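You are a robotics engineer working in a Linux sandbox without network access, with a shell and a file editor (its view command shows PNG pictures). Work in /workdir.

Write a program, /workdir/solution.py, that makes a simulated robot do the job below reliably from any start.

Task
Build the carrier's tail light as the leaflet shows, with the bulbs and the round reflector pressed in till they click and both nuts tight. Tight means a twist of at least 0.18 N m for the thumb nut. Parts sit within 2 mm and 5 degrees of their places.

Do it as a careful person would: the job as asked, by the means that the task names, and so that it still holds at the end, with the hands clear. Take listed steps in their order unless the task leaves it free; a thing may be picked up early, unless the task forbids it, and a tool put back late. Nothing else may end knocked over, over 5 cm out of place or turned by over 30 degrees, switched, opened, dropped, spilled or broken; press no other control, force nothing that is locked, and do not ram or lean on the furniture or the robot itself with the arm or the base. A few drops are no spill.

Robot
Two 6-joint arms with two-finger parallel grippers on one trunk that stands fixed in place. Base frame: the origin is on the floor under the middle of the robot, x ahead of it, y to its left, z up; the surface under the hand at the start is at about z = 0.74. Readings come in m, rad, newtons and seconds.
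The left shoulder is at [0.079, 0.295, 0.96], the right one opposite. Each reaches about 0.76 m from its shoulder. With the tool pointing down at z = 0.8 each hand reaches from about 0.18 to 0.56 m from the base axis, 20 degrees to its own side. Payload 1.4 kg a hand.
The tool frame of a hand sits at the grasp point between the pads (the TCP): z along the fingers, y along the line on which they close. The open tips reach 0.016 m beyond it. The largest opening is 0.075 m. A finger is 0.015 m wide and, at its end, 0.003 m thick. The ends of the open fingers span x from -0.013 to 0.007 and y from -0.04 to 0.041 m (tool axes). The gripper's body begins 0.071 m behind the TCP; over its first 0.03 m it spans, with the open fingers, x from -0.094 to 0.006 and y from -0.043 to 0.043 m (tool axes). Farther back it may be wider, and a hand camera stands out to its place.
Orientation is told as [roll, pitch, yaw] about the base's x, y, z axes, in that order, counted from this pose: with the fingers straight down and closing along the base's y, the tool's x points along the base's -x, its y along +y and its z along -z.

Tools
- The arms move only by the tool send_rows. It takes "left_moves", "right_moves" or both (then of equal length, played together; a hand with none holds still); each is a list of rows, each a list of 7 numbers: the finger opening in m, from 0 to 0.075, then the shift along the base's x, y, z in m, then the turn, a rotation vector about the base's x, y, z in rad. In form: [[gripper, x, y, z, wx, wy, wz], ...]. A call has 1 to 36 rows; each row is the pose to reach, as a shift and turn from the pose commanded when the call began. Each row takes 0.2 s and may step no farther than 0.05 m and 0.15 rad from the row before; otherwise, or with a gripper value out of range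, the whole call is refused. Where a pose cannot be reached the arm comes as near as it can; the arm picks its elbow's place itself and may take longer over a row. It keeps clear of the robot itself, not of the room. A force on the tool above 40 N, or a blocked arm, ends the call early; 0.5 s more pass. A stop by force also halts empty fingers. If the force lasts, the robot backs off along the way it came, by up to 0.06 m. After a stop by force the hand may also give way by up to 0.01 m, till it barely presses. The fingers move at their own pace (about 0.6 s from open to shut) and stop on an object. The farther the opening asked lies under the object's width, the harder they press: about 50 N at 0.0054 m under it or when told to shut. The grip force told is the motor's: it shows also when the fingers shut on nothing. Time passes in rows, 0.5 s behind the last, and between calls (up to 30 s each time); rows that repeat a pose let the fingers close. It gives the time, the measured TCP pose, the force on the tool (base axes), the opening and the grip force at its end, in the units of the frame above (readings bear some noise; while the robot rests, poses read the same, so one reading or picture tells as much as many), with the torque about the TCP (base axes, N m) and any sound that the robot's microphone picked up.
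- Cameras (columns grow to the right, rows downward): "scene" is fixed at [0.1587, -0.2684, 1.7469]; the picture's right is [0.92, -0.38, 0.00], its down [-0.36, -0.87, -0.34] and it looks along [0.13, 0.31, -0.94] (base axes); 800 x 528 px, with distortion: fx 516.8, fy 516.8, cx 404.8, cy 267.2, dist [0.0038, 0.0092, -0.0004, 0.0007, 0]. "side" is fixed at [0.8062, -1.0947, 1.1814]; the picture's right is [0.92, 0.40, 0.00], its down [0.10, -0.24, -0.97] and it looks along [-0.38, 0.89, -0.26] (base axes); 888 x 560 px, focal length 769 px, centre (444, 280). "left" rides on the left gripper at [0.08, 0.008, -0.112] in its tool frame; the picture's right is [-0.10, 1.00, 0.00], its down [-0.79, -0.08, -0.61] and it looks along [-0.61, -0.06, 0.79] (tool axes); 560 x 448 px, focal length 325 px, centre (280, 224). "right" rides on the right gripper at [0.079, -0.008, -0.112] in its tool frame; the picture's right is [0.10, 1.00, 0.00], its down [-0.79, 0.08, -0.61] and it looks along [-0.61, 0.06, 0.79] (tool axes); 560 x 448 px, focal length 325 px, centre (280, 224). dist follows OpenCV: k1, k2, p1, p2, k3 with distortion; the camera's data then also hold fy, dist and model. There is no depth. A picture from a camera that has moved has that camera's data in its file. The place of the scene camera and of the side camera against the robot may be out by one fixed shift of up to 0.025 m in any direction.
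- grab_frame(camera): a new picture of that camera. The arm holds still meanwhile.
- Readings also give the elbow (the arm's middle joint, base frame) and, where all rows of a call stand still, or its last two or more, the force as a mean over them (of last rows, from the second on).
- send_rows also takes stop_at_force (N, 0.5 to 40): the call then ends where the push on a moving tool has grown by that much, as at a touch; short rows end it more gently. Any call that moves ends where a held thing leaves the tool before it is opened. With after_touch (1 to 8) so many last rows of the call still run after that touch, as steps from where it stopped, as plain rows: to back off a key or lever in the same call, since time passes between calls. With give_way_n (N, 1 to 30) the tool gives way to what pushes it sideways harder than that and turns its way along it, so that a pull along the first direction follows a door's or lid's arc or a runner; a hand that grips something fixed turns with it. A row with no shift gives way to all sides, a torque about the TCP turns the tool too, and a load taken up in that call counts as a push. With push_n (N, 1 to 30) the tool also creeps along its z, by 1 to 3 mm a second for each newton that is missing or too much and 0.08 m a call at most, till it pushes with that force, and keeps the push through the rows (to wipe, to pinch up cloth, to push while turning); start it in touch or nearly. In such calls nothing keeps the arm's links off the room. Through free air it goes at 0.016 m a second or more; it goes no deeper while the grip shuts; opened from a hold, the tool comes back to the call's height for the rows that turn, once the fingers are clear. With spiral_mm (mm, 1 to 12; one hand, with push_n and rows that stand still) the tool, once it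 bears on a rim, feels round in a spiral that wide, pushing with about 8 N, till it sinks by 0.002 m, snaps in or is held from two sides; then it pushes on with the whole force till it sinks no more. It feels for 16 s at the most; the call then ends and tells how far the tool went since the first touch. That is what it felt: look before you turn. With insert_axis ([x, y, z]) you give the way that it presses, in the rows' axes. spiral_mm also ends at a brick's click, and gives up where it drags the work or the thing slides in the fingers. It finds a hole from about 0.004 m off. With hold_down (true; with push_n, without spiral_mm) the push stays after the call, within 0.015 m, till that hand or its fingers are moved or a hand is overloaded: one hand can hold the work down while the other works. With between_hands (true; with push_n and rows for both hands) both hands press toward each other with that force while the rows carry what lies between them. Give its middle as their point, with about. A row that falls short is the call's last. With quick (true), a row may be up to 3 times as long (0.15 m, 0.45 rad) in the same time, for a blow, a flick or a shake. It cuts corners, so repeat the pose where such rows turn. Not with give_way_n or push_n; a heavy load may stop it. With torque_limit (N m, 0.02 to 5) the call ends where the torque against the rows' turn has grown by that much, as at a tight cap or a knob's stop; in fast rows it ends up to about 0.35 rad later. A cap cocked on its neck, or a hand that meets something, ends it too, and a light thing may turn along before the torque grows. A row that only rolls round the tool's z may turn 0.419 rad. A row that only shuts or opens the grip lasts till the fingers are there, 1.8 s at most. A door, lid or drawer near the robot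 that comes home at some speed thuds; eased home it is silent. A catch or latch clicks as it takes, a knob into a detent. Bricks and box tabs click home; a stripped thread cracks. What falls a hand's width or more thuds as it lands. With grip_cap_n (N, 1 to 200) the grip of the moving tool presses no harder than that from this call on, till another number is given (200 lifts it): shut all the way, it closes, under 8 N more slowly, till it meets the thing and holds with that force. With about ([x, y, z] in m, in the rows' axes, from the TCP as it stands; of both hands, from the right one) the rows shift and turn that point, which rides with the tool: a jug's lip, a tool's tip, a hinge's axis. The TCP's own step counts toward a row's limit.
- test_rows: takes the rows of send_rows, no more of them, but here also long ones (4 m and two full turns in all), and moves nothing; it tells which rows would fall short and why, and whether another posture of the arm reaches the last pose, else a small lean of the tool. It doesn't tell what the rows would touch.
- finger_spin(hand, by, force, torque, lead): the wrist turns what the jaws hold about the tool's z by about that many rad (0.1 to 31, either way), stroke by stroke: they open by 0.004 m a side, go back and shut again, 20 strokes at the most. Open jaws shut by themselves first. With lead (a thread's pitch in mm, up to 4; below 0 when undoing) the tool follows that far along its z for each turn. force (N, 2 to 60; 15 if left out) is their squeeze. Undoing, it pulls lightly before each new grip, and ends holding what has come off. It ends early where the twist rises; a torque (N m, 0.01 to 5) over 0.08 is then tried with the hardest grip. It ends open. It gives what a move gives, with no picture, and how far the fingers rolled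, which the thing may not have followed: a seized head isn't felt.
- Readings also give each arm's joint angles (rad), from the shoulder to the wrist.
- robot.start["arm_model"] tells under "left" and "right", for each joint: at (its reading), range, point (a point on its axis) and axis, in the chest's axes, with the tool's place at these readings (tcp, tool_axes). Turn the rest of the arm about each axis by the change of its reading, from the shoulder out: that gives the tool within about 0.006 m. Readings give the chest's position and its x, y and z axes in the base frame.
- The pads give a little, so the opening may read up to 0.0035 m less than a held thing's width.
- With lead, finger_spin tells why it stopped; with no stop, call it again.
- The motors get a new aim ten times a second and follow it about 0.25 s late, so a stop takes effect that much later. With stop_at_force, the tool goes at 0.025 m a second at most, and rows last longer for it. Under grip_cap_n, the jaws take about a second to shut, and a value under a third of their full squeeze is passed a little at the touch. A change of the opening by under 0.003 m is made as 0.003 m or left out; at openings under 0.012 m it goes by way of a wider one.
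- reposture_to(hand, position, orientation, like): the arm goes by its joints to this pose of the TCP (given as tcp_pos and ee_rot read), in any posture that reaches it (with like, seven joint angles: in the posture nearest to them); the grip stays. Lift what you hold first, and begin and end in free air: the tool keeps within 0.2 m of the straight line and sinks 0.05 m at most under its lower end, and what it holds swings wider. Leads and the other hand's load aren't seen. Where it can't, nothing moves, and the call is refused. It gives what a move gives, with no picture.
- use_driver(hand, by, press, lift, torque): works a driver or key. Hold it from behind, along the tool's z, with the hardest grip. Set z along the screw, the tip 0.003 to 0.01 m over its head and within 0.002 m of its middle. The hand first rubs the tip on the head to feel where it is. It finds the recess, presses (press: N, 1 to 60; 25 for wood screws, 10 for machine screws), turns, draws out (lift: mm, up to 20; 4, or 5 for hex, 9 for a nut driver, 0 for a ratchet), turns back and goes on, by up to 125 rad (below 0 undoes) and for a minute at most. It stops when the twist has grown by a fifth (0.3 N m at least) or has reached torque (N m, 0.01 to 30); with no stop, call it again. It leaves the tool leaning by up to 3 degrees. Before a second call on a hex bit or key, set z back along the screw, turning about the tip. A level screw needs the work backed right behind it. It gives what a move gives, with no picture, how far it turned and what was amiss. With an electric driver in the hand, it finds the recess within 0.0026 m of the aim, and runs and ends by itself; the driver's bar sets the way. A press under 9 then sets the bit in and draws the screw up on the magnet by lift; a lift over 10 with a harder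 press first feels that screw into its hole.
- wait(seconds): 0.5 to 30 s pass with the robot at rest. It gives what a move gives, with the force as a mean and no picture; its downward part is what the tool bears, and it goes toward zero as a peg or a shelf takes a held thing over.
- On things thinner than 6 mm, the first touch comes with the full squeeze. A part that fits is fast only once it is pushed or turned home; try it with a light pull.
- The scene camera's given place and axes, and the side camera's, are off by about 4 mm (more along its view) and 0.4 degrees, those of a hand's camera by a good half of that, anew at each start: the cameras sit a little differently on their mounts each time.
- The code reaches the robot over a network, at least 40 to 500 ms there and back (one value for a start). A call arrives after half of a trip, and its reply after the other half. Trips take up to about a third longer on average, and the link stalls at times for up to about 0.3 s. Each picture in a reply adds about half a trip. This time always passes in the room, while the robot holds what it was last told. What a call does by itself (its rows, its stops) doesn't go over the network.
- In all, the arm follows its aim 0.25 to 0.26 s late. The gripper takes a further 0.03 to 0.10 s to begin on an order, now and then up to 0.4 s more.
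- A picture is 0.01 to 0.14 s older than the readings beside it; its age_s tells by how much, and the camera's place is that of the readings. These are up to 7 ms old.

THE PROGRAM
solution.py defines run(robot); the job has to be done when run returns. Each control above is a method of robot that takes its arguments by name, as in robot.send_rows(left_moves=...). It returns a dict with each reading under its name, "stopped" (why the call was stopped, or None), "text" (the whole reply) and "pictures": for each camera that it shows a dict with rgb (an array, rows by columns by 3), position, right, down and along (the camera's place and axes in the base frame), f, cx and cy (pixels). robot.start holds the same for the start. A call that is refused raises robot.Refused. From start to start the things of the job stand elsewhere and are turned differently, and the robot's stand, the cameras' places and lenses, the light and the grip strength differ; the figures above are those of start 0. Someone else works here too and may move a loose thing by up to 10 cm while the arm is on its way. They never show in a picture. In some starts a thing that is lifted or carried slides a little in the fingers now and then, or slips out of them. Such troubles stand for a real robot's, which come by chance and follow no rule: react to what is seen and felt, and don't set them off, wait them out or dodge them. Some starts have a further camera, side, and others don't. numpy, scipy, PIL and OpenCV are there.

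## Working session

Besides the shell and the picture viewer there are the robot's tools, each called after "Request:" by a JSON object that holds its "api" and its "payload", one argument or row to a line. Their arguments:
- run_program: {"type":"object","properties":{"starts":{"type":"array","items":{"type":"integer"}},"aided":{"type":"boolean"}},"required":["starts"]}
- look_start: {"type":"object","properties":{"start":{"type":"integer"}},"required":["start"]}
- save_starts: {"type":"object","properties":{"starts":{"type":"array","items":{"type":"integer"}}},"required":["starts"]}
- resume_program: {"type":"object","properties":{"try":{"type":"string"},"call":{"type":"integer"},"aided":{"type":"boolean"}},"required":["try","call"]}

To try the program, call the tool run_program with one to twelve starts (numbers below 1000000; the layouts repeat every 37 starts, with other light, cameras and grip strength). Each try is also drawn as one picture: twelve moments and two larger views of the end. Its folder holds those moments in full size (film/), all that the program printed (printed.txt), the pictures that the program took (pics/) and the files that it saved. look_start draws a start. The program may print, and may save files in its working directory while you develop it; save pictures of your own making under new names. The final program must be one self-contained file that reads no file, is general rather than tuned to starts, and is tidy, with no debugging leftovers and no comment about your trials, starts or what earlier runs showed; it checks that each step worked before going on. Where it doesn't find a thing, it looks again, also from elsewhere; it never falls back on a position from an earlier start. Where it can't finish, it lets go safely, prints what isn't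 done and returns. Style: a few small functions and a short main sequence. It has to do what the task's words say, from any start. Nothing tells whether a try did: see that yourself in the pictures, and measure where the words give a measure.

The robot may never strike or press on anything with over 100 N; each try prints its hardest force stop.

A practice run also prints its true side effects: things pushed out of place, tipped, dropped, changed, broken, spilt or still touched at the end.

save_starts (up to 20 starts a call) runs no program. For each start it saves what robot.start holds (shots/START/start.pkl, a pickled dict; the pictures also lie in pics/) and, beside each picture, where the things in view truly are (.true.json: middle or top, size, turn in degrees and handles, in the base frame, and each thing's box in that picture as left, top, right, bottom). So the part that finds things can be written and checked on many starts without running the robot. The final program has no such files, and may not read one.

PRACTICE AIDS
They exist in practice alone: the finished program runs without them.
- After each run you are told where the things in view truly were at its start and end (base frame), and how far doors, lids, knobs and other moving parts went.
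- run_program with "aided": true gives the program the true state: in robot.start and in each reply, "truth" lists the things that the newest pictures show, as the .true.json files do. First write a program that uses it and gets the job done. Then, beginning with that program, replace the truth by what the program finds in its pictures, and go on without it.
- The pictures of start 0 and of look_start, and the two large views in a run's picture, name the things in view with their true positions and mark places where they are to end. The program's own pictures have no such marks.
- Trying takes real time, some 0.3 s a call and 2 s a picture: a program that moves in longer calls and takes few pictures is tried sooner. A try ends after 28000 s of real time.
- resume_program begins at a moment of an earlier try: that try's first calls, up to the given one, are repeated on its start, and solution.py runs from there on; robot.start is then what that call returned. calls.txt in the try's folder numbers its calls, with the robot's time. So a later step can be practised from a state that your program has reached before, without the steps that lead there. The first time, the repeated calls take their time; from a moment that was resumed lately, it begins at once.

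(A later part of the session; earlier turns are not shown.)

```bash
cd /workdir && cat src/g_planning.py src/h_skills.py
```

```text
from f_bench import *


# ------------------------------------------------------------------ choosing how to hold a part, and with which arm

# Where the fingers take each kind: the height along its axis and its width there.
WAISTS = {'cup': (18.5, 36.6), 'bulb': (27.5, 18.6), 'lens': (38, 45.4), 'nut': (14.5, 24.4), 'reflector': (13.5, 40),
          'bezel': (5, 58)}
# The tilts (degrees) at which a part falls back upright when let go, and those at which it stays lying.
SET_DOWN = {'cup': ((0, 7.5, 15), (72,)), 'bulb': ((0, 5, 10), (90,)), 'lens': ((0, 7.5, 15), (93,)),
            'nut': ((0, 7.5, 15), (90,)), 'reflector': ((0,), (25,)), 'bezel': ((0,), ())}
# How far over its seat a part is clear of all that it goes over or into, where it meets the close fit,
# and where it rests until it is pressed or screwed home (mm).
ENTRIES = {'cup': (12, 11.4, 0), 'bulb': (22, 11.4, 1), 'lens': (29, 6, 0), 'bezel': (46, 45, 0), 'nut': (12, 12, 6),
           'reflector': (12, 8, 1)}
HOVER, GAP = 30 * MM, 2.5 * MM


@dataclass
class Holds:
    """The ways to hold one kind of part: its pose in the hand, the width between the fingers, the hand's
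    lean against its axis, and a cost for being less firm."""
    poses: np.ndarray
    widths: np.ndarray
    leans: np.ndarray
    costs: np.ndarray


@lru_cache
def holds(kind):
    waist, width = np.array(WAISTS[kind]) * MM
    grips = [(shift(-waist * Z), width, np.arange(-180, 180, 5) * DEG, 0)]
    if kind == 'bezel':
        grips = [(turn(Z, np.pi / 2) @ shift([0, along, -waist]), width, np.arange(-30, 31, 5) * DEG, 15 * abs(along))
                 for along in np.arange(-3, 4) * 0.028]
        grips += [(shift([0, web, -waist]), 11 * MM, np.arange(-45, 46, 5) * DEG, 1 + 15 * abs(web))
                  for web in (SOCKETS[1:] + SOCKETS[:-1]) / 2]
    if kind == 'bulb':
        length = SHAPES[kind].height
        grips += [(turn(X, np.pi / 2) @ shift(-length / 2 * Z), length, np.arange(-180, 180, 10) * DEG, 1)]
    rows = [(shift([-MM, 0, depth]) @ DOWN @ turn(Y, lean) @ grip, width, lean, cost + 60 * (depth - 7 * MM))
            for grip, width, leans, cost in grips for lean in leans for depth in np.array([12.5, 10, 7.5]) * MM]
    return Holds(*map(np.array, zip(*rows)))


def stances(poses, hold, spins):
    """The poses of the tool at so many spins round the part, with the part so in the hand."""
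    return poses[..., None, :, :] @ turn(Z, np.arange(spins) * 2 * np.pi / spins) @ inverse(hold)[..., None, :, :]


def room_at(bench, tools, width, part):
    """The room that the hand has at these poses, when it is just open."""
    balls = hand_balls(width + 2 * GAP)
    balls[:, 3] += 0.03 * norm(balls[:, :3] - 16 * MM * Z)
    return bench.clearance(tools, balls, part)


def hover_height(kind, over_seat):
    return (ENTRIES[kind][0] * over_seat + 14) * MM


def efforts(bench, part, tools, widths, rise=HOVER):
    """How awkward each of the tool poses is for each arm; infinite where it can't be had."""
    costs, downward = np.full((2, *tools.shape[:-2]), np.inf), tools[..., 2, 2] < -0.45
    for side, arm in enumerate(bench.arms):
        q, above = arm.solve(tools[downward]), arm.solve(shift(rise * Z) @ tools[downward])
        slack, bend = np.minimum(arm.freedom(q), arm.freedom(above)), np.minimum(q[:, 2], above[:, 2])
        cost = 0.3 * ramp(slack, 0.15, 0.02) + 3 * ramp(slack, 0.07, 0) + 1.5 * ramp(bend, 0.9, 0.2) ** 2
        costs[side, downward] = np.where(slack > 0, cost + 0.05 * abs(q[:, 5]) + 0.2 * q[:, 4] ** 2, np.inf)
    for width in set(widths):
        usable = np.isfinite(costs).any(0) & (widths == width)[:, None]
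        room = room_at(bench, tools[usable], width, part)
        costs[:, usable] += np.where(room > -2 * MM, ramp(room, 8 * MM, 0) ** 2 + 8 * ramp(room, 1.5 * MM, -2 * MM) ** 2, np.inf)
    for snag in bench.snags:
        costs += 3 * (norm(tools[..., :3, 3] - snag[:3, 3]) < 0.05) * ramp(dot(tools[..., :3, 0], snag[:3, 0]), 0.8, 0.95)
    return costs


def spins_of(part):
    return 2 if part.kind == 'bezel' else 36


def free_spots(bench, part, count=5):
    """Roomy, level places on the board, well apart."""
    long, spots = part.kind == 'bezel', []
    places = grid(np.arange(-0.16, 0.115, 0.01), np.arange(-0.3, 0.301, 0.01), BOARD)
    places = places[abs(places[:, 1]) < BOARD_Y - 0.19 * long]
    spine = places[:, None] + np.outer(np.linspace(-0.16, 0.16, 9) if long else 0, Y) + 0.5 * MM * Z
    room = distance(spine, np.array([*bench.room[1:], *bench.solids(part)[1:]])).min((1, 2))
    need = Bezel.width / 2 if long else max(part.shape.radius, 0.018)
    merit = np.where(room > need + 6 * MM, np.minimum(room, 0.06) - 0.03 * norm(places[:, :2]), 0)
    while len(spots) < count and merit.max() > 0:
        spots.append(places[merit.argmax()])
        merit[norm(places - spots[-1]) < 0.09] = 0
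    return spots


def lay_downs(part, spot):
    """The poses in which the part may be let go at the spot, by tilt and heading."""
    headings = [0] if part.kind == 'bezel' else np.arange(0, 360, 20) * DEG
    return np.array([[resting(part.kind, spot, tilt * DEG, heading).pose for heading in headings]
                     for tilt in sum(SET_DOWN[part.kind], ())])


def stopovers(bench, part):
    """Where the part may be set down to be taken anew. For each way of lying there: the poses that lead
    to it, the cost of putting it in each with each arm and hold, and that of taking it again."""
    ways, righting = holds(part.kind), SET_DOWN[part.kind][0]
    for spot in free_spots(bench, part):
        poses = lay_downs(part, spot)
        costs = efforts(bench, part, stances(poses[:, :, None], ways.poses, 2), ways.widths).min(-1)
        upright = costs[:, :len(righting)] + np.array(righting)[:, None, None] / 12
        yield np.concatenate(poses[:len(righting)]), np.concatenate(upright.swapaxes(0, 1), 1), costs[:, 0].min(1)
        for k, heading in itertools.product(range(len(righting), len(poses)), range(poses.shape[1])):
            yield poses[k, [heading]], costs[:, k, [heading]], costs[:, k, heading]


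@dataclass
class Plan:
    cost: float
    arm: Arm
    hold: np.ndarray
    width: float
    tool: np.ndarray
    goal: Part


def picking(bench, part):
    """For each arm and hold, the cost of taking the part and the best pose of the tool for it."""
    ways = holds(part.kind)
    tools = stances(part.pose, ways.poses, spins_of(part))
    costs = efforts(bench, part, tools, ways.widths)
    return costs.min(-1) + ways.costs, tools[np.arange(len(tools)), costs.argmin(-1)]


def seating(bench, part, seat):
    """For each arm and hold, the cost of putting the part into the seat."""
    ways = holds(part.kind)
    tools = stances(seat.pose, ways.poses, spins_of(part))
    costs = efforts(bench, part, tools, ways.widths, hover_height(part.kind, True)).min(-1)
    square = ways.leans ** 2 * {'nut': 20, 'bulb': 6}.get(part.kind, 3)
    return costs + square + 2 * seat.mishaps + np.where(ways.widths == ways.widths[0], 0, np.inf)


def plan(bench, part, seats):
    """How to take the part to one of the seats or, if that is awkward, to a place from where it goes
    better. With no seats: how to take it out of the way."""
    ways, (taking, tools) = holds(part.kind), picking(bench, part)
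    onward, goals = np.full(taking.shape, np.inf), np.full(taking.shape, part)
    for seat in seats:
        costs = seating(bench, part, seat)
        goals[costs < onward], onward = seat, np.minimum(costs, onward)
    stops = list(stopovers(bench, part)) if (taking + onward).min() > 2.5 else []
    for poses, putting, retaking in stops * 3:
        by_stop = putting.min(1) + 1.5 + (retaking + ways.costs + (onward if seats else 0)).min()
        for side, k in np.argwhere(by_stop < onward):
            onward[side, k], goals[side, k] = by_stop[side, k], part.at(poses[putting[side, :, k].argmin()])
    side, k = np.unravel_index((taking + onward).argmin(), onward.shape)
    return Plan((taking + onward)[side, k], bench.arms[side], ways.poses[k], ways.widths[k], tools[side, k], goals[side, k])
from g_planning import *


# ------------------------------------------------------------------ taking, setting down and seating a part

GRIPS = {'cup': 45, 'bulb': 40, 'lens': 25, 'nut': 40, 'reflector': 40, 'bezel': 200}
PADS, TIPS = 12 * MM * Z, 16 * MM * Z
NUT_OPENING, ENOUGH_TWIST = 32.5 * MM, 0.28


def opening_at(bench, tool, width, part=None):
    return min(width + 2 * GAP + np.clip(room_at(bench, tool[None], width, part)[0], -1.5 * MM, 9 * MM), WIDE)


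def in_hand(bench, mm=0.6, degrees=2, slide_mm=8):
    """Looks where the held part sits between the fingers, in whose plane it may have shifted, turned or slid down."""
    view, solids, options = bench.look(), bench.solids(), []
    across = view.tool[:3, 1]
    plane = frame(0 * X, unit(across * across[2] - Z), across)[:3, :3]
    axes = np.kron(np.eye(2), plane)
    for slid in range(0, slide_mm + 1, 2):
        doubt = doubt_of(np.array([0.5, mm, 1 if slid else mm]), np.array([degrees + slid / 3, 0.6, 1]))
        guess = bench.held.at(shift(slid * MM * plane[:, 2]) @ view.tool @ bench.held.pose)
        seen = fit_part(guess, [view], axes @ doubt @ axes.T, solids, (3, 2, 2))
        options.append((likeness(seen, [view], solids=solids)[0][0] - 0.03 * np.sqrt(slid), seen))
    bench.held.pose = inverse(view.tool) @ max(options, key=lambda option: option[0])[1].pose
    return view


def take(bench, part, way):
    arm = way.arm
    bench.use(arm)
    arm.opening = opening = opening_at(bench, way.tool, way.width, part)
    bench.travel(shift(HOVER * Z) @ way.tool)
    view, solids = bench.look(), bench.solids(part)
    seen = fit_part(part, [view], doubt_of(np.array([1.5, 1.5, 0.3]), 0.7), solids)
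    if likeness(seen, [view], solids=solids)[0] < 0.4 * SURE[part.kind]:
        raise Trouble(f'the {part.kind} is not where it was')
    if arm.approach(PADS, carry(way.tool, PADS) + seen.middle - part.middle) > 4 * MM:
        raise Trouble(f'the fingers met something over the {part.kind}')
    if abs(arm.grip(0, grip_cap_n=GRIPS[part.kind]) - way.width + MM) > 4 * MM:
        arm.grip(opening)
        raise Trouble(f'the fingers missed the {part.kind}')
    bench.parts.remove(part)
    bench.held, bench.grasp = seen.at(inverse(arm.tool()) @ seen.pose), way
    bench.held.pose[1, 3] -= carry(bench.held.pose @ inverse(part.pose) @ way.tool, PADS)[0, 1]
    arm.slide(max(HOVER, hover_height(part.kind, part.near_seat)) * Z, 0.3)
    in_hand(bench)


def carrying(bench, poses, rise):
    """The poses of the tool that put the held part in each of these poses, and how awkward they are."""
    arm, tools = bench.arm, stances(poses, bench.held.pose, spins_of(bench.held))
    costs = efforts(bench, bench.held, tools, np.full(len(poses), bench.grasp.width), rise)[bench.arms.index(arm)]
    if not np.isfinite(costs).any():
        raise Trouble(f'the {bench.held.kind} sits wrong in the hand')
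    return tools, costs + 0.1 * abs(arm.solve(tools) - arm.q).max(-1)


def hover(bench, goal):
    """Carries the held part to just over the goal, set as it is to lie there. Gives the places for its marks."""
    height = hover_height(goal.kind, goal.seated)
    for _ in range(3):
        tools, costs = carrying(bench, goal.pose[None], height)
        bench.travel(shift(height * Z) @ tools[0, costs.argmin()])
        in_hand(bench)
        if angle(bench.holding().axis, goal.axis) < 2.5 * DEG:
            break
    return goal.marks[norm(goal.marks - bench.holding().marks[0]).argsort()]


def let_go(bench):
    bench.arm.relax()
    bench.parts.append(bench.holding())
    bench.held = None
    width = max(bench.grasp.width, bench.arm.read('grip_width'))
    bench.arm.grip(opening_at(bench, bench.arm.tool(), width, bench.parts[-1]))
    bench.arm.slide(HOVER * Z, 0.3)


def touch_down(bench, places):
    """Lowers the held part straight on until it rests; gives how far over its place that is."""
    arm, marks = bench.arm, bench.held.marks
    height = arm.height(marks, places)
    for _ in range(12):
        arm.slide(-np.clip(height + 3 * MM, 2 * MM, 10 * MM) * Z)
        before, height = height, arm.height(marks, places)
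        if not 1.5 * MM < height < before - MM:
            break
    return height


def set_down(bench, goal):
    places = hover(bench, goal)
    bench.arm.approach(bench.held.marks, places + 4 * MM * Z)
    if touch_down(bench, places) > 10 * MM and bench.held.mishaps < 3:
        raise Trouble(f'the {goal.kind} met something on its way down')
    let_go(bench)


def put_aside(bench):
    """Sets the held part down wherever that goes best, or else back where it was taken from."""
    poses = np.reshape([lay_downs(bench.held, spot)[:, ::2] for spot in free_spots(bench, bench.held)], (-1, 4, 4))
    try:
        costs = carrying(bench, poses, HOVER)[1].min(1) + 1 - poses[:, 2, 2]
        set_down(bench, bench.held.at(poses[costs.argmin()]))
    except Trouble:
        if bench.held:
            bench.travel(shift(HOVER * Z) @ bench.grasp.tool)
            touch_down(bench, carry(bench.grasp.tool, bench.held.marks))
            let_go(bench)


def insert(bench, seat):
    """Lowers the held part into its seat, aiming a little aside if it catches on the rim."""
    arm, places, (_, mouth, rest) = bench.arm, hover(bench, seat), np.outer(ENTRIES[seat.kind], MM * Z)
    for aside in (0 * X, X, Y, -X, -Y):
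        if arm.approach(bench.held.marks, places + mouth + 4 * MM * Z) > 8 * MM:
            break
        in_hand(bench, 0.3, 0.5, 0)
        for _ in range(3):
            arm.centre(bench.held.marks, places + mouth + 1.2 * MM * aside)
            arm.slide(-5 * MM * Z)
            if arm.height(bench.held.marks, places + mouth) < -3.5 * MM:
                if touch_down(bench, places + rest) < 7 * MM:
                    return let_go(bench)
                break
        arm.slide((7 * MM - arm.height(bench.held.marks, places + mouth)) * Z)
    seat.mishaps += 1
    raise Trouble(f'the {seat.kind} does not go into its seat')


# ------------------------------------------------------------------ making a seated part fast

def clicked(bench):
    """Whether one more click has been heard than the parts made fast so far account for."""
    clicks = sum('snap' in sound for arm in bench.arms for sound in arm.sounds)
    return clicks > sum(part.seated and part.kind in ('bulb', 'reflector') for part in bench.parts)


def press_home(bench, part):
    """Presses on the part with the shut fingertips until it clicks."""
    top, leans = carry(part.pose, part.shape.height * Z), np.arange(-20, 21, 5) * DEG
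    tools = stances(shift(top[0]), shift(TIPS) @ DOWN @ turn(Y, leans), 36)
    costs = efforts(bench, part, tools, 0 * leans) + 6 * leans[:, None] ** 2
    side, *best = np.unravel_index(costs.argmin(), costs.shape)
    arm, tool = bench.arms[side], tools[tuple(best)]
    bench.use(arm)
    arm.opening = 0.0
    bench.travel(shift(15 * MM * Z) @ tool)
    bench.look()
    arm.approach(TIPS, top + 4 * MM * Z)
    tool = shift((top - carry(arm.tool(), TIPS))[0]) @ arm.tool()
    for force in (4, 10, 16, 22, 28, 34):
        arm.press(tool, TIPS, force)
        if clicked(bench) or arm.height(TIPS, top) < -9 * MM:
            break
    empty = arm.height(TIPS, top) < -9 * MM
    arm.press(tool, TIPS, 0)
    arm.slide(HOVER * Z, 0.3)
    if not clicked(bench):
        if empty:
            bench.parts.remove(part)
        raise Trouble(f'the {part.kind} did not click')


def stroke_of(bench, nut, seat):
    """The arm that can turn the nut farthest in one go, and the poses of its tool on the way, clockwise."""
    tools = stances(seat.pose, shift([-MM, 0, 10 * MM]) @ DOWN @ shift(-16 * MM * Z), 72)[::-1]
    costs = efforts(bench, nut, tools[:, None], np.full(72, NUT_OPENING - 2 * GAP), 15 * MM)[..., 0]
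    runs = [(arm, list(run)) for arm, cost in zip(bench.arms, costs)
            for usable, run in itertools.groupby(np.arange(144) % 72, lambda k: cost[k] < 2) if usable]
    arm, run = max(runs, key=lambda option: len(option[1]), default=(None, []))
    if len(run) < 6:
        raise Trouble('there is no room to turn the nut')
    return arm, tools[run]


def tighten(arm, tools):
    """Turns slowly with the hardest grip. Gives the twist that was held over two steps."""
    arm.grip(0, grip_cap_n=200)
    lead, twists = arm.aim - arm.solve(tools[0]), [0, 0]
    for tool in tools[1:14]:
        arm.send([arm.solve(tool) + lead])
        twists.append(arm.read('ft_torque')[2])
        if min(twists[-2:]) > 1.2 * ENOUGH_TWIST:
            break
    arm.grip(NUT_OPENING)
    return np.minimum(twists[1:], twists[:-1]).max()


def screw_down(bench, nut, seat):
    """Runs the nut down with a light grip, which slips when it is home, and then tightens it."""
    arm, tools = stroke_of(bench, nut, seat)
    bench.use(arm)
    arm.opening = NUT_OPENING
    bench.travel(shift(HOVER * Z) @ tools[0])
    bench.look()
    arm.approach(PADS, carry(tools[0], PADS))
    turns = max(nut.pose[2, 3] - seat.pose[2, 3], 0) / THREAD_PITCH + 1.5
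    for _ in range(int(turns * 72 / (len(tools) - 1))):
        arm.grip(0, grip_cap_n=12)
        arm.follow([arm.solve(tool) for tool in tools[1:]])
        arm.grip(NUT_OPENING)
        arm.fly([arm.solve(tool) for tool in tools[::-1]])
    arm.approach(PADS, carry(tools[0], PADS))
    twist = tighten(arm, tools)
    arm.slide(HOVER * Z, 0.3)
    if not bench.examine(nut) or nut.pose[2, 3] > seat.pose[2, 3] + 3 * MM or twist < ENOUGH_TWIST:
        raise Trouble('the nut is not tight yet')
    print(f'nut tightened with {twist:.2f} N m')
```

```bash
cd /workdir && cat src/i_job.py dev/log.py dev/x.py dev/short.py build.py sm.sh tt.sh
```

```text
from h_skills import *


# ------------------------------------------------------------------ the job

def leaflet_seats():
    """The seats that are to be filled, in the leaflet's order."""
    steps = [('cup', ['chrome'] * 5), ('bulb', ['white'] * 5), ('lens', ['orange', 'red', 'red', 'white', 'red']),
             ('bezel', ['']), ('nut', ['brass'] * 2), ('reflector', ['red'])]
    return [Part(kind, shift(place), colour, seated=True) for kind, colours in steps
            for place, colour in zip(SEATS[kind], colours)]


def seats_for(part, seats):
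    return [seat for seat in seats if (seat.kind, seat.colour) == (part.kind, part.colour)]


def sits_in(part, seat):
    """Whether the part is in the seat, though it may not be pressed or screwed home yet."""
    misses = part.marks[:, None] - seat.marks + part.shape.height * (part.axis - Z)
    aside, above = np.array({'cup': (1.7, 3.5), 'bezel': (8, 5)}.get(part.kind, (3, 3.5))) * MM
    return (norm(misses[..., :2]).min(1).max() < aside and angle(part.axis, Z) < 8 * DEG
            and misses[..., 2].max() < ENTRIES[part.kind][2] * MM + above)


def next_part(bench, seats):
    """The part to go on with: one that has just reached a seat, or else the easiest to take."""
    def loose():
        return [part for part in bench.parts if not part.seated and seats_for(part, seats)]

    def effort(part):
        taking = -10 if part.near_seat else min(picking(bench, part)[0].min(), 10)
        return taking + 3 * (1 - part.axis[2]) + 4 * part.mishaps

    if not loose():
        bench.find_missing()
    if not loose():
        bench.parts += [replace(seat, seated=False) for seat in seats]  # it may have dropped into its place
    return min(loose(), key=effort)


def move_on(bench, part, seats):
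    """Brings the part to a seat or nearer to one; where others hem it in, one of those is moved first."""
    way = plan(bench, part, seats_for(part, seats))
    others = [other for other in bench.parts if other is not part and not other.seated and other.kind != 'bezel']
    for other in sorted(others, key=lambda other: norm(other.middle - part.middle))[:3]:
        if way.cost > 14 and norm(other.middle - part.middle) < 0.12 and bench.examine(other):
            way, part = min((way, part), (plan(bench, other, []), other), key=lambda option: option[0].cost)
    if np.isinf(way.cost):
        raise Trouble(f'the {part.kind} is out of reach')
    take(bench, part, way)
    (insert if way.goal.seated else set_down)(bench, way.goal)


def advance(bench, part, seats):
    """Looks how the part lies and does what it needs next. Gives its seat if it is now fast in one."""
    if not bench.examine(part):
        bench.parts.remove(part)
        return bench.find_missing(part.middle)
    seat = next((seat for seat in seats_for(part, seats) if sits_in(part, seat)), None)
    if not seat:
        return move_on(bench, part, seats)
    if part.kind == 'nut':
        screw_down(bench, part, seat)
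    elif part.kind in ('bulb', 'reflector') and not clicked(bench):
        press_home(bench, part)
    part.pose, part.seated = seat.pose, True
    return seat


def free_hand(bench):
    """After a mishap: puts down what the hand still holds, or looks for what it has lost, and lifts it clear."""
    arm, lost = bench.arm, None
    width = arm.grip(0) if bench.held else arm.read('grip_width')
    among_things = bench.clearance(arm.tool()[None], hand_balls(width))[0] < 12 * MM
    if bench.held and width < (bench.grasp.width - 6 * MM if among_things else 4 * MM):
        lost, bench.held = bench.holding(), None
    if not bench.held and not arm.opening and width > 4 * MM:
        arm.grip(width + 2 * GAP)
    if among_things and arm.freedom(arm.solve(shift([HOVER * Z]) @ arm.tool()))[0] > 0:
        arm.slide(HOVER * Z, 0.3)
    if bench.held:
        in_hand(bench, 2, 3)
        put_aside(bench)
    if lost:
        bench.find_missing(lost.middle)


def recheck(bench, kind, todo):
    """Puts the seats of this kind back on the list."""
    for part in bench.parts:
        if part.seated and part.kind == kind:
            todo.insert(0, replace(part))
            part.seated = False


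def build(bench, todo):
    """Fills the seats step by step and strikes them off the list, for as long as that gets on."""
    upset, rounds, fewest = False, 0, len(todo)
    while todo and rounds < 25:
        part, seats = None, [seat for seat in todo if seat.kind == todo[0].kind]
        try:
            if upset:
                free_hand(bench)
            part, upset = next_part(bench, seats), False
            if seat := advance(bench, part, seats):
                todo.remove(seat)
                bench.snags = []
        except Exception as trouble:
            print(f'trying again: {trouble}')
            upset, bench.snags = True, [*bench.snags, bench.arm.tool()][-4:] if part and part.mishaps else []
            for item in filter(None, (part, bench.held)):
                item.mishaps += 1
            if bench.held and bench.held.kind == 'bezel':
                recheck(bench, 'lens', todo)
        rounds, fewest = (0, len(todo)) if len(todo) < fewest else (rounds + 1, fewest)


def withdraw(bench):
    """Leaves nothing in the hands, and the hands clear of the work."""
    try:
        free_hand(bench)
    except Exception:
        if bench.held:
            touch_down(bench, bench.holding().marks * [1, 1, 0] + BOARD * Z)
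            let_go(bench)
    bench.use(None)


def run(robot):
    bench, todo = Bench(robot), leaflet_seats()
    try:
        bench.start()
        bench.find_missing()
        build(bench, todo)
        withdraw(bench)
    except Exception as trouble:
        print(f'stopping: {trouble}')
    print('not done: ' + ', '.join(seat.kind for seat in todo) if todo else 'the tail light is built')
import os, pickle, re, time, traceback, sys
np.set_printoptions(precision=1, suppress=True, linewidth=200)
os.makedirs('views', exist_ok=True); os.makedirs('ck', exist_ok=True)
TRACE = open('trace.txt', 'w', buffering=1)
CALLS = [0]; TRUTH = [None]; ORIGIN = [None]; LAGS = open('lags.txt', 'w', buffering=1)
def tr(*a): print(*a, file=TRACE)
def mm(v): return '[' + ' '.join('%.1f' % (1e3 * x) for x in v) + ']'
def ps(p): return '%s%s ax(%.1f %.1f)' % (p.kind, mm(p.pose[:3, 3]), *np.arcsin(p.axis[:2]) / DEG)
class Counted:
    def __init__(s, robot): s.r, s.start, s.Refused, s.bench = robot, robot.start, robot.Refused, None
    def __getattr__(s, name):
        def call(**kw):
            reply = getattr(s.r, name)(**kw); CALLS[0] += 1
            if reply.get('truth'): TRUTH[0] = reply['truth']
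            if name != 'grab_frame' and 'clock' in reply:
                h = kw.get('hand') or ('left' if 'left_moves' in kw else 'right' if 'right_moves' in kw else s.bench.arm.name if s.bench and s.bench.arm else 'right')
                rows = kw.get(h + '_moves', [])
                opts = {k: (v if isinstance(v, (str, bool)) else np.round(v, 2).tolist()) for k, v in kw.items() if not k.endswith('_moves')}
                extra = [l for l in reply['text'].split('\n') if not re.match(r'(clock|left_|right_|chest|truth|\w+ joints allow)', l)]
                tr(' #%d %.0fs %s %s n%d %s %s tcp%s F%s T%.2f w%.1f/%.0f' % (CALLS[0], reply['clock'], name[:6], h[0], len(rows), mm(rows[-1][1:4]) if rows else '', opts or '', mm(reply[h + '_tcp_pos']), np.array(reply[h + '_contact_force']), reply[h + '_ft_torque'][2], 1e3 * reply[h + '_grip_width'], reply[h + '_gripper_force']), re.sub(r'the force on the tool changed by as much as was asked; the commanded pose now lies[^|]*', 'TOUCH ', ' | '.join(extra))[:400])
            return reply
        return call
_look = Arm.look
def look_logged(self, solids, held=None):
    prior = self.tool() @ self.camera()
    v = _look(self, solids, held)
    v.number = CALLS[0]
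    pickle.dump(dict(png=cv2.imencode('.jpg', v.rgb, [1, 97])[1], open=cv2.imencode('.png', v.open)[1], f=v.f, centre=v.centre, pose=v.pose, tool=v.tool, located=v.located, arm=self.name, q=self.q, errors=self.errors, width=float(self.read('grip_width')), held=held and (held.kind, held.pose), prior=prior, clock=self.reply['clock'], truth=TRUTH[0], solids=solids,
        parts=[(p.kind, p.pose, p.colour, p.seated) for p in self.robot.bench.parts]), open('views/%d.pkl' % v.number, 'wb'))
    tr(' #%d look %s' % (v.number, self.name[0]), 'ok' if v.located else 'UNLOCATED', 'tool', mm(v.tool[:3, 3]), 'corr', mm((v.tool - prior @ inverse(self.camera()))[:3, 3]), 'n', len(getattr(v, 'found', ())), '%.2f' % (np.sum(getattr(v, 'found', 0)) / max(1, len(getattr(v, 'found', ())))))
    return v
Arm.look = look_logged
class Keep(pickle.Pickler):
    def persistent_id(s, o): return 'robot' if isinstance(o, Counted) else None
def checkpoint(bench, label='', **extra):
    Keep(open('ck/%d.pkl' % CALLS[0], 'wb')).dump((CALLS[0], plain(bench), dict(extra, origin=ORIGIN[0]))); tr('CHECKPOINT', CALLS[0], label, 'cpu %.0f' % time.process_time())
def plain(b):
    P = lambda p: p and (p.kind, p.pose, p.colour, p.seated, p.mishaps)
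    arms = [{k: v for k, v in vars(a).items() if k != 'robot'} for a in b.arms]
    for a in arms: a['reply'] = {k: v for k, v in a['reply'].items() if k != 'pictures'}
    return dict(arms=arms, arm=b.arm and b.arms.index(b.arm), held=P(b.held), parts=[P(p) for p in b.parts], room=b.room, grasp=b.grasp and (b.grasp.width, b.grasp.tool))
def open_bench(robot, resume=None):
    robot = Counted(robot)
    if not resume:
        ORIGIN[0] = next((np.array(t['centre']) * [1, 1, 0] - [.097, 0, 0] for t in robot.start.get('truth', []) if t['name'] == 'lens bezel'), np.zeros(3))
        robot.bench = Bench(robot); return robot.bench
    CALLS[0], d, extra = pickle.load(open(resume, 'rb'))
    b = robot.bench = Bench.__new__(Bench); b.robot = robot; b.arms = []
    for a in d['arms']:
        arm = Arm.__new__(Arm); vars(arm).update(a, robot=robot); b.arms.append(arm); arm.aim = a.get('aim', a['q'] + a.get('lag', 0))
    b.arm = None if d['arm'] is None else b.arms[d['arm']]
    b.held = d['held'] and Part(*d['held']); b.parts = [Part(*p) for p in d['parts']]; b.room = d['room']; b.grasp = d.get('grasp') and Plan(0, b.arm, None, *d['grasp'], None); b.snags = []; b.extra = extra; ORIGIN[0] = extra.get('origin', np.array([.373, .02, 0]))
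    return b
def true_near(b, point, kind=''):
    o = ORIGIN[0]
    T = [dict(t, at=np.array(t['centre']) - o) for t in TRUTH[0] or []]
    return ['%s%s t%d z%s' % (t['name'].split()[-1], mm(t['at']), t['tilt'], t['foot_top_z']) for t in T if norm(t['at'] - point) < .035 and t['name'].endswith(kind)]
_send = Arm.send
def send_logged(self, path, **o):
    q0, a0 = self.q, self.aim; r = _send(self, path, **o)
    print(CALLS[0], self.side, len(path), sys._getframe(1).f_code.co_name, sys._getframe(2).f_code.co_name, *np.r_[q0, a0, self.aim, self.q].round(5), file=LAGS); return r
Arm.send = send_logged
import builtins
def print(*a, **k):
    builtins.print(*a, **k)
    if 'file' not in k:
        tr('PRINT', *a)
        if sys.exc_info()[0] not in (None, Trouble, TimeUp): tr('BUG', traceback.format_exc())
def after(b, part):
    v = b.look(); q = fit_part(part, [v], doubt_of(1, 2), b.solids(part)); tr('   after', ps(q), 'belief %.2f' % belief(q, [v], b.solids(part))[0], true_near(b, part.middle, part.kind))
def off_truth(w):
    d = min([norm(np.array(t['centre']) - ORIGIN[0] - w.middle) for t in TRUTH[0] or [] if t['name'].endswith(w.kind)] or [0])
    return 'OFF %.1f' % (1e3 * d) if d > 2.7 * MM else ''
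_in_hand = in_hand
def in_hand(b, *a):
    old = b.held.middle; v = _in_hand(b, *a); w = b.held.at(v.tool @ b.held.pose)
    tr('   in hand', ps(b.held), 'moved', mm(b.held.middle - old), 'belief %.2f' % likeness(w, [v], solids=b.solids())[0][0], off_truth(w), 'mid', mm(w.middle), 'tilt %.0f' % (angle(w.axis, Z) / DEG), true_near(b, w.middle, w.kind))
    if CHEAT and off_truth(w):
        c = min([np.array(t['centre']) - ORIGIN[0] for t in TRUTH[0] if t['name'].endswith(w.kind)], key=lambda c: norm(c - w.middle))
        if norm(c - w.middle) < .015: b.held.pose = inverse(v.tool) @ shift(c - w.middle) @ w.pose
    return v
CHEAT = False
_approach = Arm.approach
def approach_logged(self, p, t):
    r = _approach(self, p, t); tr('   approached', mm(t[0]), 'miss', *map(mm, carry(self.tool(), p) - t)); return r
Arm.approach = approach_logged
_touch_down = touch_down
def touch_down(b, t):
    before = b.holding().marks - t; r = _touch_down(b, t); tr('   touched down from', *map(mm, before), 'miss', *map(mm, b.holding().marks - t), 'BLOCKED' if r > 3 * MM else ''); return r
_plan = plan
def plan(b, p, s):
    w = _plan(b, p, s); tr('PLAN', ps(p), p.colour, '->', ps(w.goal), w.arm.name, 'cost %.1f lean %.0f width %.0f' % (w.cost, np.arctan2(w.hold[0, 2], -w.hold[2, 2]) / DEG, 1e3 * w.width), 'tool z', w.tool[:3, 2].round(2).tolist()); return w
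_identify = identify; LAST = [None]
def identify(*a, **k):
    LAST[0] = _identify(*a, **k); return LAST[0]
_examine = Bench.examine
def examine_logged(b, part):
    old = part.middle; r = _examine(b, part); s, p = LAST[0]
    tr('   examined' if r else '   EXAMINE FAILED', p.kind, p.colour, mm(p.middle), 'tilt %.0f' % (angle(p.axis, Z) / DEG), 'belief %.2f' % s, 'moved %.1f' % (1e3 * norm(p.middle - old)), true_near(b, old, part.kind)); return r
Bench.examine = examine_logged
_likeness = likeness
def likeness(*a, **k):
    r = _likeness(*a, **k)
    if sys._getframe(1).f_code.co_name == 'take': tr('   hover belief %s %.2f' % (a[0].kind, r[0][0]), mm(a[0].middle))
    return r
_find_missing = Bench.find_missing
def find_missing_logged(b, near=None):
    old = list(b.parts); tr('FIND', near is not None and mm(near)); _find_missing(b, near)
    tr('FOUND', *['%s%s' % (p.kind, mm(p.middle)) for p in b.parts if p not in old][:3], 'missing', [s for s in KIT if b.missing(*s)])
Bench.find_missing = find_missing_logged
_next_part = next_part
def next_part(b, seats):
    checkpoint(b, seats[0].kind + str(len(seats)))
    if time.time() - T0 > LIMIT: raise TimeUp
    return _next_part(b, seats)
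class TimeUp(BaseException): pass
T0, LIMIT = time.time(), 5000
_insert = insert
def insert(b, seat):
    n = CALLS[0]; _insert(b, seat); tr('   inserted', seat.kind, 'calls', CALLS[0] - n)
_slide = Arm.slide
def slide_logged(self, step, *a):
    _slide(self, step, *a); f = sys._getframe(1)
    if f.f_code.co_name == 'insert': l = f.f_locals; tr('   step', mm(step[2:]), 'to mouth', *map(mm, l['bench'].holding().marks - l['places'] - l['mouth']))
Arm.slide = slide_logged
_tighten = tighten
def tighten(*a):
    r = _tighten(*a); tr('   TWIST %.2f' % r); return r
_init = Bench.__init__
def init_logged(b, robot):
    _init(b, robot); robot.bench = b
Bench.__init__ = init_logged
_run = run
def run(robot):
    robot = Counted(robot)
    ORIGIN[0] = next((np.array(t['centre']) * [1, 1, 0] - [.097, 0, 0] for t in robot.start.get('truth', []) if t['name'] == 'lens bezel'), np.zeros(3))
    try: _run(robot)
    except TimeUp: print('time up')
    import resource; tr('END calls', CALLS[0], 'cpu %.0f real %.0f' % (time.process_time(), time.time() - T0), 'MB', resource.getrusage(0).ru_maxrss // 1024)
def resume(robot, path, kinds=None):
    b = open_bench(robot, path)
    todo = [s for s in leaflet_seats() if (not kinds or s.kind in kinds) and not any(p.seated and p.kind == s.kind and norm(p.middle - s.middle) < .01 for p in b.parts)]
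    try: build(b, todo); withdraw(b)
    except TimeUp: print('time up')
    tr('END', [s.kind for s in todo])
LIMIT = 330
"""build.py [extra.py ...]: joins src/*.py (and extras, for practice runs) into solution.py"""
import sys,glob,re
files=sorted(glob.glob('/workdir/src/[a-z]_*.py'))+sys.argv[1:]
out=[re.sub(r'^from [a-z]_\w+ import \*\n+','',open(f).read(),flags=re.M).rstrip('\n') for f in files]
open('/workdir/solution.py','w').write('\n\n\n'.join(out)+'\n')
#!/bin/bash
# sm.sh NNN: the notable events of each try of a batch
for d in /workdir/runs/$1_*; do echo "== $(basename $d) $(grep '^END' $d/trace.txt)"; grep -n 'BUG\|PRINT\|FAILED\|BLOCKED\|OFF \|^FIND \[\|missing \[(\|heard: [^s]\|stopped\|out of reach' $d/trace.txt | grep -v 'nut tightened' | cut -c1-${2:-170} | head -${3:-14}; done
#!/bin/bash
# tt.sh RUN [width]: trace without the plain calls
grep -v '^ #[0-9]* [0-9]*s \(send_r\|wait\).*/[-0-9]* $' /workdir/runs/$1/trace.txt | grep -v ' look . ok' | cut -c1-${2:-200}
```

```bash
cd /workdir && cat tmp/ed1.py | head -20; cat tmp/r1.py; cat tmp/r2.py; cat tmp/rp.py; ls runs | tail -30
```

```text
def sub(f,a,b,n=1):
    p='/workdir/'+f; s=open(p).read(); assert s.count(a)>=1 and (n==0 or s.count(a)==n),(f,s.count(a),a); open(p,'w').write(s.replace(a,b))
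from dv import *
class Fake:
    def __init__(s,n): s.start=load(n%37)
def fake_bench(s):
    if isinstance(s,str):
        ck=min(glob.glob(rundir(s)+'/ck/*.pkl'),key=lambda f:int(os.path.basename(f)[:-4])); d=pickle.load(open(ck,'rb'))[1]
        b=Bench(Fake(0))
        for a,e in zip(b.arms,d['arms']): vars(a).update(e)
        b.parts=[Part(*p) for p in d['parts']]; b.room=d['room']; b.room[-1][2:4]=TRUNK_CORNER[:2]; b.room[-1][6]=TRUNK_CORNER[2]; return b
    L=log(RUNS[s]); b=Bench(Fake(s)); P=[Part(*p) for p in pickle.load(open(f'tmp/parts{s}.pkl','rb'))]; base=L['base']
    for a in b.arms:
        a.base=base; e=[v['errors'] for v in L['views'] if v['arm']==a.name][-1]; a.errors[:len(e)]=e
    b.room+=[P[1].solid(),[*base[:2, 3], *TRUNK_CORNER[:2], np.arctan2(*base[1::-1, 0]), 0, TRUNK_CORNER[2], 0]]; T=true_parts(s)
    b.parts=[p for p in P if p.kind in('bezel','nut','reflector') or p.kind!='leaflet' and min(norm(t['at']-p.middle) for t in T if t['kind']==p.kind)<.005]
    return b
def lean(h): return np.arctan2(h[0,2],-h[2,2])/DEG
def dry(b):
    o=''
    for p in b.parts:
        if p.kind=='bezel': p.colour=''
    for kind in SEATS:
      seats=[s for s in leaflet_seats() if s.kind==kind]; o+=' |'+kind[:3]
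      for _ in range(25):
        if not [p for p in b.parts if not p.seated and seats_for(p,seats)]: break
        p=next_part(b,seats); pl=plan(b,p,seats_for(p,seats))
        o+=' %d:%s%s(%.1f)'%(angle(p.axis,Z)/DEG,pl.arm.name[0],'E' if pl.width!=holds(p.kind).widths[0] else round(lean(pl.hold)),pl.cost)+('' if pl.goal.seated else '>%d'%round(angle(pl.goal.axis,Z)/DEG))
        if not np.isfinite(pl.cost): o+='!!%s'%(p.middle*1e3).round(); b.parts.remove(p); continue
        p.pose=pl.goal.pose
        if pl.goal.seated:
            p.seated=True; seats.remove(pl.goal)
            if p.kind=='nut':
                try: a,T=stroke_of(b,p,pl.goal); o+='[%s%d]'%(a.name[0],len(T))
                except Trouble: o+='[!!]'
        elif p.axis[2]>.95: p.pose=resting(p.kind,p.middle*[1,1,0]+BOARD*Z,0,0).pose
    return o
if sys.argv[0].endswith('r1.py'):
  import resource
  for s in sys.argv[1:]:
    b=fake_bench(int(s) if s.isdigit() else s); t=time.time(); o=dry(b)
    print(s,'%.0fs %dMB'%(time.time()-t,resource.getrusage(0).ru_maxrss//1024),o,flush=True)
from dv import *
src=open('tmp/r1.py').read().split("if sys.argv[0]")[0]; exec(src)
def why(b,p):
    ways=holds(p.kind); tools=stances(p.pose,ways.poses,spins_of(p)); down=tools[...,2,2]<-.45
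    print(p.kind,(p.middle*1e3).round(),'axis',p.axis,'base',(b.arms[0].base[:3,3]*1e3).round(),'zeros',[(a.errors[14:17]*1e3).round() for a in b.arms])
    print('  near',[(o.kind,((o.middle-p.middle)*1e3).round()) for o in b.parts if o is not p and norm(o.middle-p.middle)<.1])
    for w in set(ways.widths):
        k=down&(ways.widths==w)[:,None]; T=tools[k]; room=room_at(b,T,w,p)
        for a in b.arms:
            q,q2=a.solve(T),a.solve(shift(HOVER*Z)@T); lim=np.minimum(q-JOINT_MIN,JOINT_MAX-q).min(1)>0; f=a.freedom(q); f2=a.freedom(q2)
            print('  w%.0f'%(w*1e3),a.name,'n',len(T),'room ok',(room>-.002).sum(),'limits ok',lim.sum(),'free',(f>0).sum(),'above',((f>0)&(f2>0)).sum(),'both',((f>0)&(f2>0)&(room>-.002)).sum(),'best room of free %.1f'%(1e3*np.r_[-1,room[(f>0)&(f2>0)]].max()),'best freedom of roomy %.3f'%np.r_[-9,np.minimum(f,f2)[room>-.002]].max())
def pick(b,kind,xy): return min([p for p in b.parts if p.kind==kind],key=lambda p:norm(p.middle[:2]-np.array(xy)*MM))
if sys.argv[0].endswith('r2.py'):
    b=fake_bench('029_start9'); b.parts=[p for p in b.parts if p.kind!='cup']; why(b,pick(b,'bulb',(154,-238))); why(b,pick(b,'bulb',(-219,-166)))
    b=fake_bench(6); b.parts=[p for p in b.parts if p.kind not in('cup','bulb','lens')]; why(b,pick(b,'bezel',(0,0))); why(b,pick(b,'nut',(232,-227))); print(b.room[-2])
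    b=fake_bench(33); b.parts=[p for p in b.parts if p.kind not in('cup','bulb','lens')]; why(b,pick(b,'nut',(174,-244)))
# replay the calibration filter on a run's logged pictures
from dv import *
import resource
class Fake:
    def __init__(s): s.start=load(0)
    def grab_frame(s,camera): return dict(pictures={camera:s.pic})
def replay(run,upto=10**6,names='lr'):
    R=Fake(); b=Bench(R); ck=min(glob.glob(rundir(run)+'/ck/*.pkl'),key=lambda f:int(os.path.basename(f)[:-4])); C=pickle.load(open(ck,'rb'))[1]
    for a,e in zip(b.arms,C['arms']): a.base,a.mount=e['base'],e['mount']
    ev=[(int(w[0]),0,int(w[1]),np.array(w[-6:],float)) for w in map(str.split,open(rundir(run)+'/lags.txt'))]
    ev+=[(int(os.path.basename(f)[:-4]),1,0,0) for f in glob.glob(rundir(run)+'/views/*.pkl')]
    def goto(a,q,w=.075):
        T=links(q,a.side)[6]; r=Rotation.from_matrix((T@inverse(DOWN))[:3,:3]).as_euler('xyz')
        a.note({a.name+'_tcp_pos':T[:3,3],a.name+'_ee_rot':r,a.name+'_grip_width':w,'text':''})
    for n,k,side,q in sorted(ev,key=lambda e:e[:2]):
        if n>upto: break
        if not k: goto(b.arms[side<0],q); continue
        d=pickle.load(open(f'{rundir(run)}/views/{n}.pkl','rb')); a=b.arms[d['arm']=='right']
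        if a.name[0] not in names: continue
        goto(a,d['q'],d['width']); R.pic=dict(rgb=cv2.imdecode(d['png'],1),f=d['f'],cx=d['centre'][0]+.5,cy=d['centre'][1]+.5)
        t0=a.tool(); v=a.look(d['solids'],d['held'] and Part(*d['held'])); v.d=d; v.n=n
        yield b,a,v,(v.tool-t0)[:3,3]
if sys.argv[0].endswith('rp.py'):
  for run in sys.argv[1:]:
    C=[];o=''
    for b,a,v,c in replay(run):
        if v.n>45: C.append(norm(c))
        if not v.located or (norm(c)>.003 and v.n>45): o+=' %d%s:%s(n%d %.2f b%.1f)'%(v.n,a.name[0],'%.1f'%(1e3*norm(c)) if v.located else 'U',len(v.found),v.found.mean() if len(v.found) else 0,a.q[2])
    print(run,'corr pct 50/90/99',np.percentile(C,[50,90,99])*1e3,'zeros',[(a.errors[12:17]*1e3).round() for a in b.arms],o,flush=True)
010_start0
011_start0
012_start0
013_start0
014_start0
015_start0
016_start0
017_start0
018_start0
019_start0
020_start0
021_start0
022_start0
023_start0
024_start0
025_start0
026_start2
026_start3
026_start4
026_start5
028_start7
029_start10
029_start11
029_start12
029_start14
029_start7
029_start8
029_start9
030_start7
030_start8
```

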